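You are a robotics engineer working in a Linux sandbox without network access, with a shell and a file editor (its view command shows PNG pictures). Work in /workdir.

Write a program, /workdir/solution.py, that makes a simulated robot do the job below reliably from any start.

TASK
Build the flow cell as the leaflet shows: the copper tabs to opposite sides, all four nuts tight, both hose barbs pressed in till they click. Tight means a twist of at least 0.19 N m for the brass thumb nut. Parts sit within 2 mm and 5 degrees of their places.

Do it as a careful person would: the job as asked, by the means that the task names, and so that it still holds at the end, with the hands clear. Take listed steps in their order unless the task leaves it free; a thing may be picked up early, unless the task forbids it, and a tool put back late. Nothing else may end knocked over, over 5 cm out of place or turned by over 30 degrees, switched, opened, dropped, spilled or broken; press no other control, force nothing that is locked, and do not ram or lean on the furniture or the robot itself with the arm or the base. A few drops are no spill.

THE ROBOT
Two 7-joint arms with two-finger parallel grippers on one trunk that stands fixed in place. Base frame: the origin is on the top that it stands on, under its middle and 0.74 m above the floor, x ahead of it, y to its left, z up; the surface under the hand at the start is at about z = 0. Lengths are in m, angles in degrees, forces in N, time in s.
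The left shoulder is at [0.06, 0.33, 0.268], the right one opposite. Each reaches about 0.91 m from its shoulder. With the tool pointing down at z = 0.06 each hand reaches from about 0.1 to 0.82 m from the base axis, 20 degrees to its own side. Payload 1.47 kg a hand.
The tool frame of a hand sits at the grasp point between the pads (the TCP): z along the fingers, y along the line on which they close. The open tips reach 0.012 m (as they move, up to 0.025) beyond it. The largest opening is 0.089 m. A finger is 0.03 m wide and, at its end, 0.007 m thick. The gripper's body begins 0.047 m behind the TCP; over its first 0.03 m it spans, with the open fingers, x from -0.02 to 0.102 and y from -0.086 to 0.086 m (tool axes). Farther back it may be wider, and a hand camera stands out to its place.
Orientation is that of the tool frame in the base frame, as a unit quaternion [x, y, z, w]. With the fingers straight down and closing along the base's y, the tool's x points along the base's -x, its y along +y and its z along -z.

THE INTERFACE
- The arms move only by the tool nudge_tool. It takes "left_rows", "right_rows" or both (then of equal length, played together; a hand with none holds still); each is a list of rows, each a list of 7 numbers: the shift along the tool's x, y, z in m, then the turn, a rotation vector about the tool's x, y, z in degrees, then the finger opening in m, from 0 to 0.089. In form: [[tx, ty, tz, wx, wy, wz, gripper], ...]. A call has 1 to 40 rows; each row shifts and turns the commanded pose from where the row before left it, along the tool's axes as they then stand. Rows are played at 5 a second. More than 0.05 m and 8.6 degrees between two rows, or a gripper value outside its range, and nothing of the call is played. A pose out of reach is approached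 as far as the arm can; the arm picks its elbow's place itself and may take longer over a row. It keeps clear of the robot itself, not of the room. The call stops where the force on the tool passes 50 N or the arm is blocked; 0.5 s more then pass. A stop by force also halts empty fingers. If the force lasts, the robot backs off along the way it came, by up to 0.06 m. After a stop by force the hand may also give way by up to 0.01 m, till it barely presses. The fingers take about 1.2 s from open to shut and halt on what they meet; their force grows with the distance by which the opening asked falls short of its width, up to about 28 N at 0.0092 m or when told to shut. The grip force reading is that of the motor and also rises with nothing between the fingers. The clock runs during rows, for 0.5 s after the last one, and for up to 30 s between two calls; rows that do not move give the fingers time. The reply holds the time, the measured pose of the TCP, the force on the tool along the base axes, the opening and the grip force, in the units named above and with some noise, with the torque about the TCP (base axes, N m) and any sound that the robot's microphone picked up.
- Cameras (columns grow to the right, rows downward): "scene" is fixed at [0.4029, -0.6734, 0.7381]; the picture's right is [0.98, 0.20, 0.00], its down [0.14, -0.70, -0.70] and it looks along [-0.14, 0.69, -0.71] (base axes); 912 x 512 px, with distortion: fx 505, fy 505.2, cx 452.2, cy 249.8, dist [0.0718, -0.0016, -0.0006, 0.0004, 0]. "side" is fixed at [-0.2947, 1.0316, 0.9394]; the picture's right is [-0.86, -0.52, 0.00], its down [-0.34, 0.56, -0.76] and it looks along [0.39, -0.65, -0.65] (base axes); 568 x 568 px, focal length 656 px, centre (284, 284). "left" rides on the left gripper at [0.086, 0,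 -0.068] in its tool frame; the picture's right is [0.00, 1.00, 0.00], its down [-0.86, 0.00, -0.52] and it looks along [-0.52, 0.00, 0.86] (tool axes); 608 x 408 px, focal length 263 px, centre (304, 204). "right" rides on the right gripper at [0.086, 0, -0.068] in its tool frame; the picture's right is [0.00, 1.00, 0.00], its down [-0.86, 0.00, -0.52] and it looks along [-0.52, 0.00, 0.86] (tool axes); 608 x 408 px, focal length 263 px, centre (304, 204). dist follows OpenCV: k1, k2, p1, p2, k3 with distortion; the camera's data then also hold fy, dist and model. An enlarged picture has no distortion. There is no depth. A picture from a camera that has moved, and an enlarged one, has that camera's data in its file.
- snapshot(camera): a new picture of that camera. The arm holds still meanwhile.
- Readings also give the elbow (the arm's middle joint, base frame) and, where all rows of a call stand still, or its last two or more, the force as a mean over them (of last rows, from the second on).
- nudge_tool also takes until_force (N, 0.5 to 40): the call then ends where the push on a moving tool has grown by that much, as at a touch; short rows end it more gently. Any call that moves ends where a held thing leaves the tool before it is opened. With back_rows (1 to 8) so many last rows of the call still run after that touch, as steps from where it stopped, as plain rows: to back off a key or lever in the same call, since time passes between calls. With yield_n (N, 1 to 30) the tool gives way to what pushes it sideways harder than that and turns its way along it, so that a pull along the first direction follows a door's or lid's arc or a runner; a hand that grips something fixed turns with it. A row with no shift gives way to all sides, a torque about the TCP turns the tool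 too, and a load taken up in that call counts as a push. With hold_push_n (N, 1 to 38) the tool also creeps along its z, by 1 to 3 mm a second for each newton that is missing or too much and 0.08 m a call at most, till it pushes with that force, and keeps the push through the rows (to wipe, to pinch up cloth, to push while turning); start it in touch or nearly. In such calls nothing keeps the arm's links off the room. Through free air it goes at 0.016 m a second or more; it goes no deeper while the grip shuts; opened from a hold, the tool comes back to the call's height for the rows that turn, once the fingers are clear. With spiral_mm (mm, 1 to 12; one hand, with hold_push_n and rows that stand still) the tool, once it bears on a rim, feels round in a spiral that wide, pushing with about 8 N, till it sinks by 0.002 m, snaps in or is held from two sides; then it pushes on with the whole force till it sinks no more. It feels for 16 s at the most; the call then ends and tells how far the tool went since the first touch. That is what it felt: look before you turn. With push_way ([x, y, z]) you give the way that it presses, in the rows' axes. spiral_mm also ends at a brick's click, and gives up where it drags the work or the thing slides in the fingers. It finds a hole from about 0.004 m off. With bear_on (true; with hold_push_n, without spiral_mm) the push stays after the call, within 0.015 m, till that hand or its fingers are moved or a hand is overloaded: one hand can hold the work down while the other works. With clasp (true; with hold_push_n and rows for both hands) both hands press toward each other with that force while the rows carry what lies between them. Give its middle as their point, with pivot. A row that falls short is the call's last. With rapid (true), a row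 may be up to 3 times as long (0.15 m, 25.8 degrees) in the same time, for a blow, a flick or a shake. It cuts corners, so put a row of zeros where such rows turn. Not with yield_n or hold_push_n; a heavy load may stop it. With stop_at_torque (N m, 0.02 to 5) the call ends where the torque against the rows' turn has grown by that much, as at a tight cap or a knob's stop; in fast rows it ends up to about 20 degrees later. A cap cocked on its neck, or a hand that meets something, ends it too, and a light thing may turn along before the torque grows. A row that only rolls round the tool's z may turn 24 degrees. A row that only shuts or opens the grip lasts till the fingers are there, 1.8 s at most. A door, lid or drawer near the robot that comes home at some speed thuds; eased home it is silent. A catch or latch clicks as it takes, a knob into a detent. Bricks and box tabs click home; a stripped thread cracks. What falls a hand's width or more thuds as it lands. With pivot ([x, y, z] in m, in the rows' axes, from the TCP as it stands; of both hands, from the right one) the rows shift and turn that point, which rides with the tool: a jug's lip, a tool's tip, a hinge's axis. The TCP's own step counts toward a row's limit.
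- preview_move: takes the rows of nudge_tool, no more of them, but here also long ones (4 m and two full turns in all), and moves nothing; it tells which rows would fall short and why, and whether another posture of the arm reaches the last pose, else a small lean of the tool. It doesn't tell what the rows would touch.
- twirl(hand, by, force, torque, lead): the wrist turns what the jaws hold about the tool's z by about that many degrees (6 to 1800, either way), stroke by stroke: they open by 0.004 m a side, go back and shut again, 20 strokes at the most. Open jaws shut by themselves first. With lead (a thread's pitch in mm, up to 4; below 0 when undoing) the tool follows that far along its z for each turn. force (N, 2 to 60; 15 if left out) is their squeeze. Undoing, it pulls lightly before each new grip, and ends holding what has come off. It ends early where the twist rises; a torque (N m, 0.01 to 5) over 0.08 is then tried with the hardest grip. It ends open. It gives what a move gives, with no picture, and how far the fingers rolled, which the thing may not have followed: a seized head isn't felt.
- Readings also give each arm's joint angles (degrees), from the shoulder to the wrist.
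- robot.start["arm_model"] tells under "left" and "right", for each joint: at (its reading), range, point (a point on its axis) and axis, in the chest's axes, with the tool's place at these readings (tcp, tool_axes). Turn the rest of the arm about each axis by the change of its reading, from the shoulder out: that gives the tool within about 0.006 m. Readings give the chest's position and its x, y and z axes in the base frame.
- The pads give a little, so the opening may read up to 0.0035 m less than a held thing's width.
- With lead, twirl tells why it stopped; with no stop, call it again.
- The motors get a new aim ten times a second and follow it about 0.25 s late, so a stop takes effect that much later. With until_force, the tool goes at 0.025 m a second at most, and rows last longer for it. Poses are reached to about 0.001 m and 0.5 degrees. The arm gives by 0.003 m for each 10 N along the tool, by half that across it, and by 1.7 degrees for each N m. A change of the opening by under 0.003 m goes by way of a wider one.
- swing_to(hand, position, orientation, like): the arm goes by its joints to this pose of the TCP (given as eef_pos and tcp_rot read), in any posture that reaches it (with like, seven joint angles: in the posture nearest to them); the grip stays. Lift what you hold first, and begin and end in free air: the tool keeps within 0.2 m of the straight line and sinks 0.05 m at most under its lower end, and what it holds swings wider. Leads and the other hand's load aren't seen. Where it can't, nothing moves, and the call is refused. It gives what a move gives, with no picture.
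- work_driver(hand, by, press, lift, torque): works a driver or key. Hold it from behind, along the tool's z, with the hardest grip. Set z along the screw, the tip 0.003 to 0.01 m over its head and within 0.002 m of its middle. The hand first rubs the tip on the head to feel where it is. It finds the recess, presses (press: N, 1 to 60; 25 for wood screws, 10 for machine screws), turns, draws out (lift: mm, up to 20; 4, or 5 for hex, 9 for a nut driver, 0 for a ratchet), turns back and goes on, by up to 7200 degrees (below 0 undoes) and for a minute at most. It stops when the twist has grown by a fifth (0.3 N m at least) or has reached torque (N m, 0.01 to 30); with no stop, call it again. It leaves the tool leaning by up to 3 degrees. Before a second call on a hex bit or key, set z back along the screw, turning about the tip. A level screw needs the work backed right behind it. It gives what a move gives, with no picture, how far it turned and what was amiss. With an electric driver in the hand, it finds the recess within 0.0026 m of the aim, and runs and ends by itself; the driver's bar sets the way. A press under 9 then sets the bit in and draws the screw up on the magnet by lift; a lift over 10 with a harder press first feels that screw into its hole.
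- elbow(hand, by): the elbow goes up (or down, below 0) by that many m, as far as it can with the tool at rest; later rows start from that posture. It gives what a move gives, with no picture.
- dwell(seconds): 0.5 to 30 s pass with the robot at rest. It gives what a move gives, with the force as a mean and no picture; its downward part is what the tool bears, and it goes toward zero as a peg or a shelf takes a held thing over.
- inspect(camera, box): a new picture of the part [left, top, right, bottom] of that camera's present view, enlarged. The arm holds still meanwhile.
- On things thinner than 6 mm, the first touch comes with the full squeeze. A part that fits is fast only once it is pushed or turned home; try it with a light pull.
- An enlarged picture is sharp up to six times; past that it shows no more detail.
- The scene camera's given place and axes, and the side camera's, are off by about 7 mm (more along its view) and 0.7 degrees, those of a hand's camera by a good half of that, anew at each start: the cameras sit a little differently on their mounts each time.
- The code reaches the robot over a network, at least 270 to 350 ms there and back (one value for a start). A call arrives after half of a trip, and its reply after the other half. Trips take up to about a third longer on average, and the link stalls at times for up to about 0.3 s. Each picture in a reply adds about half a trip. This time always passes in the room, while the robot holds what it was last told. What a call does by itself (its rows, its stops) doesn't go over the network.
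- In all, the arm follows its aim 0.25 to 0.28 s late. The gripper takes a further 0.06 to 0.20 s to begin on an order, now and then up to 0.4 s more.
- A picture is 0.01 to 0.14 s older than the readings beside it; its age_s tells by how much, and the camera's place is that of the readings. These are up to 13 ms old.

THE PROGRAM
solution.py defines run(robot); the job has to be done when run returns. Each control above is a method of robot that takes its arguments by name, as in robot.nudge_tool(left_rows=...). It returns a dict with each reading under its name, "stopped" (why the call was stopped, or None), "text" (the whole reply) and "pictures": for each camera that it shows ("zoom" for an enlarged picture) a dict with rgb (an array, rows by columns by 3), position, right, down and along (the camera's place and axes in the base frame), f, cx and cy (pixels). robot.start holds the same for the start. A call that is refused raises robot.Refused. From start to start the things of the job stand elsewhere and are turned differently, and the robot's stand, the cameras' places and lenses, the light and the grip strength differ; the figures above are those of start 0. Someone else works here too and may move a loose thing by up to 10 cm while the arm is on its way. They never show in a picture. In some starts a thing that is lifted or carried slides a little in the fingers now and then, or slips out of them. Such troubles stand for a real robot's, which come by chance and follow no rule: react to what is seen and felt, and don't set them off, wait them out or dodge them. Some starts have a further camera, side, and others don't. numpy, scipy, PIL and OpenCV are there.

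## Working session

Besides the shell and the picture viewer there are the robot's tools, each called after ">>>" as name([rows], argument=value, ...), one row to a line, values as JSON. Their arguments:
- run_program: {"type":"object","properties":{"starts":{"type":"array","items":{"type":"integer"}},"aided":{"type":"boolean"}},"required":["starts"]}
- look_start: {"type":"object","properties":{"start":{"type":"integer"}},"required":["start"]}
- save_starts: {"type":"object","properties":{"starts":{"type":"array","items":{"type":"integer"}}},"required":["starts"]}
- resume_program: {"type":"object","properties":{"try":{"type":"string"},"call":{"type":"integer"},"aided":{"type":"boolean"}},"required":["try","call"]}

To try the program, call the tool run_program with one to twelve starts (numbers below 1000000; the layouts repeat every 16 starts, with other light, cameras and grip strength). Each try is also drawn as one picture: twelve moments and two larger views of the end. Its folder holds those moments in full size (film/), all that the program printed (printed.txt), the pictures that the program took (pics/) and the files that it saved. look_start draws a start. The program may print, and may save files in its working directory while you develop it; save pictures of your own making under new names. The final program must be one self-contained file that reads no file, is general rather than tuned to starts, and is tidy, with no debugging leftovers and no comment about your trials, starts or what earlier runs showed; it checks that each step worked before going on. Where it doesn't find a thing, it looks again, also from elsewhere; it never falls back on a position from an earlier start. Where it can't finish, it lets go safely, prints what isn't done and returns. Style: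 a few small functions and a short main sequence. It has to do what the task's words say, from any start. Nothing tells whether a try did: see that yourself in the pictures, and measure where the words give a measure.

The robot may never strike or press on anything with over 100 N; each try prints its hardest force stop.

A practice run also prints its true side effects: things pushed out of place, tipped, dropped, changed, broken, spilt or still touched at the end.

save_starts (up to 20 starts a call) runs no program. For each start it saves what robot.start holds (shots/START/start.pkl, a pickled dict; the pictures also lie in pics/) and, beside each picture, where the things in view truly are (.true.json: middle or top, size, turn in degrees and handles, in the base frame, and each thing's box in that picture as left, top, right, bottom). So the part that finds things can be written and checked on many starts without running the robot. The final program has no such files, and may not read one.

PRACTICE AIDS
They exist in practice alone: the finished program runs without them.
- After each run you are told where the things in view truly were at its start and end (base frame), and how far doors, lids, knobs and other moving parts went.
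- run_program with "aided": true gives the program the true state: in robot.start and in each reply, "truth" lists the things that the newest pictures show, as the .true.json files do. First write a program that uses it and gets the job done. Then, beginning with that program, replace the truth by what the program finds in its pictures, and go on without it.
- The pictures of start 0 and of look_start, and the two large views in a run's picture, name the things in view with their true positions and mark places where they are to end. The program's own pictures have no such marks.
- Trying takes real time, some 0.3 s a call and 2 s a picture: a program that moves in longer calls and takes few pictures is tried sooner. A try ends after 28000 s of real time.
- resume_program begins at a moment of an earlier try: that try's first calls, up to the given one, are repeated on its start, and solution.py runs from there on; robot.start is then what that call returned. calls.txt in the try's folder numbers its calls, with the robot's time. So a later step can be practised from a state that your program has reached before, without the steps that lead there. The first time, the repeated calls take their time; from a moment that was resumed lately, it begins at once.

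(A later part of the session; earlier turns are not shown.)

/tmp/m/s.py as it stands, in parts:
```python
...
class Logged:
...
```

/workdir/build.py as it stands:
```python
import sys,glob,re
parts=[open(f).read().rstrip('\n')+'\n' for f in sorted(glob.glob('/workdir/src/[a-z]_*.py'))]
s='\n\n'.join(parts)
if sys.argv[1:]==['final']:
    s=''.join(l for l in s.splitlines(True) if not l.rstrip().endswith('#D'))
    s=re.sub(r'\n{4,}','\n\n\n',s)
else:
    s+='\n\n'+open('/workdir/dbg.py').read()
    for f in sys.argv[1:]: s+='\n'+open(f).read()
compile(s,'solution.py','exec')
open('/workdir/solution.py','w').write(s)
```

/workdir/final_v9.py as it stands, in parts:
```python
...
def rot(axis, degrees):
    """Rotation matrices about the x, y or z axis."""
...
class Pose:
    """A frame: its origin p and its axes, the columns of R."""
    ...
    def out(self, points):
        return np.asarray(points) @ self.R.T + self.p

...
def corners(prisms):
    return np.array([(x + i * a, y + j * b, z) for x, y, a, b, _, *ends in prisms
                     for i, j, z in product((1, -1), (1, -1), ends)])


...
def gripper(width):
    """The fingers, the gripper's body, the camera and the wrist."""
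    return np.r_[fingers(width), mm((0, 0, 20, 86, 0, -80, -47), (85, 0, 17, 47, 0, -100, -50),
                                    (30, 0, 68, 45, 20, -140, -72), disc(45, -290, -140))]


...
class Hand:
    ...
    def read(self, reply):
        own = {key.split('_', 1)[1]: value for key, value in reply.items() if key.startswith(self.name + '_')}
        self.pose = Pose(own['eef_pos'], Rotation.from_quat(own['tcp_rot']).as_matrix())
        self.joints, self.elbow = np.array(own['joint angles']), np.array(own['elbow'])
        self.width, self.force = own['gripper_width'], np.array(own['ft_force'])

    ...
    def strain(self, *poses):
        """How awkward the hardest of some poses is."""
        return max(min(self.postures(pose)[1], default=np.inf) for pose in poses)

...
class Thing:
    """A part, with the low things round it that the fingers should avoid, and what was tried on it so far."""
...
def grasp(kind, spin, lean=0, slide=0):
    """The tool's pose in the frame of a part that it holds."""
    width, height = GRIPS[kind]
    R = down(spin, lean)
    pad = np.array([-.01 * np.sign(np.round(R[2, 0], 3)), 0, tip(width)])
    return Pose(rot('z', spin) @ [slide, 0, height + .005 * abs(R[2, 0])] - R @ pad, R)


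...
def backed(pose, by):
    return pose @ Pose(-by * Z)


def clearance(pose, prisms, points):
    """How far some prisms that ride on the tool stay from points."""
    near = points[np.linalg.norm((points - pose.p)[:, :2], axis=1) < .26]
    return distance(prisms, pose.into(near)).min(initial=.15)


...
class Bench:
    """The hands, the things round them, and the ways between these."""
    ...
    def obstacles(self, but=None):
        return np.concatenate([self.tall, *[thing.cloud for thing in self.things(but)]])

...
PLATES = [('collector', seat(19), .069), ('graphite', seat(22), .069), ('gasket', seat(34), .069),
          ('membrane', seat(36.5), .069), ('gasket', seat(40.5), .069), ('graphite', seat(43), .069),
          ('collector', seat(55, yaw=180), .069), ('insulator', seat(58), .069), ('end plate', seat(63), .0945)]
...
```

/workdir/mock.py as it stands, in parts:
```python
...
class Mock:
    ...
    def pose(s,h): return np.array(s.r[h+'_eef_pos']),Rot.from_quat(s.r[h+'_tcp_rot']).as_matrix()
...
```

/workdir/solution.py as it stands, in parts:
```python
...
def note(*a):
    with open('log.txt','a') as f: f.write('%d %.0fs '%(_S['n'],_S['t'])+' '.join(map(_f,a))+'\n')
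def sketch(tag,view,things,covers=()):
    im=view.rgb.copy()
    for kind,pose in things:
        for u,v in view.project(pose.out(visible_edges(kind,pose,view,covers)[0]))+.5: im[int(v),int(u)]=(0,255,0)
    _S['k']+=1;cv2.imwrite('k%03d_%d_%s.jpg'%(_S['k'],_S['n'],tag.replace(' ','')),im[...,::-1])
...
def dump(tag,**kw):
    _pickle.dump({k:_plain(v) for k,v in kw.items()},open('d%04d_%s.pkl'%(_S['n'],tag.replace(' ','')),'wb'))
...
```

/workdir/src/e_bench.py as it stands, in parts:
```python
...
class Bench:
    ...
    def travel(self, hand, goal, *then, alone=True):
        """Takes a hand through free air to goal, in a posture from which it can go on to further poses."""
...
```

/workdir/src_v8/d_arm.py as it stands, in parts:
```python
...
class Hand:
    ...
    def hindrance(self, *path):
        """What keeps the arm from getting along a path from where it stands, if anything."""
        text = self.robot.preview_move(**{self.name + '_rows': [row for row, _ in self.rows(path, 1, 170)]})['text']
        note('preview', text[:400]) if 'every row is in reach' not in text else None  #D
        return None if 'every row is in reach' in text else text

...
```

```bash
cd /workdir && cat > t41.py <<'EOF'
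import sys,numpy as np,time
exec(open('/workdir/final_v9.py').read())
from mock import Mock
r=Mock(1);b=Bench(r);b.able=list(b.hands);b.busy=b.hands[0]
b.base=Thing('base',Pose([.31,.28,0],rot('z',90)))
b.built=[Thing(k,b.base.pose@s) for k,s,_ in PLATES]
t=Thing('washer',Pose([.137,.312,0]));pts=b.obstacles();L,R=b.hands
col=lambda a,c:L.shoulder*[1,1,0]+np.arange(a,c,.02)[:,None]*Z
for lean in(15,-15,30,-30,45,-45):
  for spin in range(0,360,15):
    tool=t.pose@grasp('washer',spin,lean);sh=gripper(.026)
    lo,hi=clearance(tool,sh[6:],col(.008,.14)),clearance(tool,sh[6:],col(.148,.35))
    if min(lo,hi)>.05: print(lean,spin,'low %.3f high %.3f'%(lo,hi),'cell %.3f'%clearance(tool,sh,pts),'z %.3f'%tool.out(corners(sh[6:]))[:,2].min(),'strain %.1f %.1f'%(L.strain(tool,backed(tool,.07)),R.strain(tool,backed(tool,.07))))
EOF
python3 t41.py
```

```text
-15 150 low 0.055 high 0.063 cell 0.006 z 0.051 strain inf 0.5
-15 165 low 0.058 high 0.066 cell 0.005 z 0.051 strain inf 0.6
-15 180 low 0.056 high 0.064 cell 0.013 z 0.051 strain inf 0.6
-30 120 low 0.065 high 0.077 cell 0.018 z 0.022 strain inf 0.5
-30 135 low 0.076 high 0.084 cell -0.002 z 0.022 strain inf 0.6
-30 150 low 0.083 high 0.090 cell -0.009 z 0.022 strain 3.0 0.7
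-30 165 low 0.086 high 0.094 cell -0.015 z 0.022 strain 2.6 0.7
-30 180 low 0.084 high 0.092 cell -0.015 z 0.022 strain 2.9 0.9
-30 195 low 0.078 high 0.086 cell -0.015 z 0.022 strain inf inf
-30 210 low 0.068 high 0.079 cell -0.009 z 0.022 strain inf inf
-30 225 low 0.052 high 0.071 cell 0.011 z 0.022 strain inf inf
45 0 low 0.052 high 0.052 cell 0.004 z 0.048 strain 2.2 inf
45 330 low 0.050 high 0.051 cell 0.014 z 0.048 strain 2.2 0.9
45 345 low 0.054 high 0.054 cell 0.011 z 0.048 strain 2.3 0.9
-45 105 low 0.068 high 0.092 cell 0.024 z -0.007 strain 2.2 0.6
-45 120 low 0.084 high 0.102 cell 0.007 z -0.007 strain 2.1 0.8
-45 135 low 0.097 high 0.111 cell -0.015 z -0.007 strain 2.2 0.8
-45 150 low 0.106 high 0.118 cell -0.026 z -0.007 strain 2.2 0.9
-45 165 low 0.109 high 0.121 cell -0.032 z -0.007 strain 2.3 0.9
-45 180 low 0.107 high 0.119 cell -0.033 z -0.007 strain 2.2 inf
-45 195 low 0.100 high 0.113 cell -0.032 z -0.007 strain 2.2 inf
-45 210 low 0.088 high 0.105 cell -0.015 z -0.007 strain 2.1 inf
-45 225 low 0.072 high 0.095 cell 0.007 z -0.007 strain 2.1 inf
-45 240 low 0.053 high 0.084 cell 0.013 z -0.007 strain 2.2 inf
```

```bash
cd /workdir && cat > exp9.py <<'EOF'
def run(robot):
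    robot = Logged(robot)
    b = Bench(robot); b.able = list(b.hands)
    b.base = Thing('base', Pose([.31, .28, 0], rot('z', 90)))
    b.built = [Thing(k, b.base.pose @ s) for k, s, _ in PLATES]
    t = Thing('washer', Pose([.137, .312, 0]))
    for h, lean, spin in ((1, -30, 120), (0, 45, 345), (0, -37, 115)):
        hand, tool = b.hands[h], t.pose @ grasp('washer', spin, lean)
        hand.grip = .026
        try:
            b.travel(hand, tool + np.array([.07, -.13, .13]))
            print(hand.name, lean, spin, 'A', hand.hindrance(backed(tool, .075)), 'B', hand.hindrance(backed(tool, .075), tool))
        except Trouble as e:
            print('TROUBLE', e)
EOF
python3 build.py exp9.py
```

```text
(no output)
```

>>> run_program(starts=[1], aided=true)

```text
start 1: the program ran to its end; ended at 38 s after 16 calls; force stops 0; side effects: none; picture: runs/038_start1/film.png
truly, at the start (base frame, m): current collector middle [0.321, 0.655, 0.016], turned 18.0 degrees; graphite plate middle [0.372, 0.54, 0.023], turned 173.0 degrees; gasket middle [0.361, 0.489, 0.015], turned 18.0 degrees; membrane frame middle [0.152, 0.688, 0.016], turned 18.0 degrees; gasket middle [0.233, 0.446, 0.017], turned 18.0 degrees; graphite plate middle [0.289, 0.48, 0.022], turned 116.0 degrees; current collector middle [0.348, 0.574, 0.016], turned 18.0 degrees; insulator plate middle [0.179, 0.608, 0.017], turned 18.0 degrees; end plate middle [0.285, 0.055, 0.013], turned -86.0 degrees; spring washer middle [0.197, 0.254, 0.004], turned -61.0 degrees; spring washer middle [0.315, 0.16, 0.004], turned 50.0 degrees; spring washer middle [0.433, 0.192, 0.004], turned -112.0 degrees; spring washer middle [0.296, -0.05, 0.004], turned -146.0 degrees;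 brass thumb nut middle [0.44, 0.02, 0.018], turned -18.0 degrees; brass thumb nut middle [0.411, 0.278, 0.007], turned 60.0 degrees; brass thumb nut middle [0.236, -0.055, 0.007], turned -6.0 degrees
truly, at the end (base frame, m): current collector middle [0.321, 0.655, 0.016], turned 18.0 degrees; graphite plate middle [0.372, 0.54, 0.023], turned 173.0 degrees; gasket middle [0.361, 0.489, 0.015], turned 18.0 degrees; membrane frame middle [0.152, 0.688, 0.016], turned 18.0 degrees; gasket middle [0.233, 0.446, 0.017], turned 18.0 degrees; graphite plate middle [0.289, 0.48, 0.022], turned 116.0 degrees; current collector middle [0.348, 0.574, 0.016], turned 18.0 degrees; insulator plate middle [0.179, 0.608, 0.017], turned 18.0 degrees; end plate middle [0.285, 0.055, 0.013], turned -86.0 degrees; spring washer middle [0.197, 0.254, 0.004], turned -61.0 degrees; spring washer middle [0.315, 0.16, 0.004], turned 50.0 degrees; spring washer middle [0.433, 0.192, 0.004], turned -112.0 degrees; spring washer middle [0.296, -0.05, 0.004], turned -146.0 degrees; brass thumb nut middle [0.44, 0.02, 0.018], turned -18.0 degrees; brass thumb nut middle [0.411, 0.278, 0.007], turned 60.0 degrees; brass thumb nut middle [0.236, -0.055, 0.007], turned -6.0 degrees
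right -30 120 A right hand would fall short: row 1 (row 1: the arm would meet the robot's body; short by 0.004 m and 0.0 degrees; no clear posture reaches the last pose from here; it does with the tool turned by [13.0, -23.0, -15.0] degrees about the base axes) B right hand would fall short: row 1, 2 (row 1: the arm would meet the robot's body; short by 0.004 m and 0.0 degrees; no clear posture reaches the last pose from here)
left 45 345 A None B left hand would fall short: row 2 (row 2: the arm would meet the robot's body; short by 0.03 m and 0.0 degrees; no clear posture reaches the last pose from here)
left -37 115 A None B left hand would fall short: row 2 (row 2: the arm would meet the robot's body; short by 0.068 m and 0.0 degrees; no clear posture reaches the last pose from here)
```

```bash
cd /workdir && cp src_v8/*.py src/ && python3 build.py final && cmp solution.py runs/036_start96/solution.py && cmp solution.py final_v8.py && echo "identical to the tried file" && grep -c "note(\|sketch(\|dump(\|#D\|open(\|truth\|Logged" solution.py; python3 - <<'EOF'
for s in (96,98,99,100,101,102,103,104,105):
    L=[l.split() for l in open(f'/workdir/runs/036_start{s}/calls.txt') if l[0].isdigit()]
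    last=max(i for i,l in enumerate(L) if l[3]=='twirl')
    names=''.join({'nudge_tool':'n','preview_move':'p','inspect':'i'}.get(l[3],'x') for l in L[last:])
    import re
    print(s,'strokes per nut and pass:',[(len(m)-2)//4 for m in re.findall(r'inn?p+(n{9,})',names)])
EOF
```

```text
identical to the tried file
0
96 strokes per nut and pass: [2, 3, 4, 2, 2, 2, 2, 2, 2, 2, 2, 2]
98 strokes per nut and pass: [3, 3, 5, 3, 3, 2, 2, 3, 2, 2, 2, 2]
99 strokes per nut and pass: [3, 3, 4, 3, 3, 3, 2, 3, 2, 2, 2, 2]
100 strokes per nut and pass: [3, 4, 4, 3, 2, 2, 2, 3, 2, 2, 2, 2]
101 strokes per nut and pass: [4, 4, 5, 3, 2, 2, 2, 2, 2, 2, 2, 2]
102 strokes per nut and pass: [2, 3, 2, 2, 2, 2, 2, 2]
103 strokes per nut and pass: [3, 3, 4, 2, 2, 2, 2, 2, 2, 2, 2, 2]
104 strokes per nut and pass: [3, 3, 4, 3, 2, 2, 2, 2, 2, 2, 2, 2]
105 strokes per nut and pass: [3, 3, 4, 2, 2, 2, 2, 2, 2, 2, 2, 2]
```

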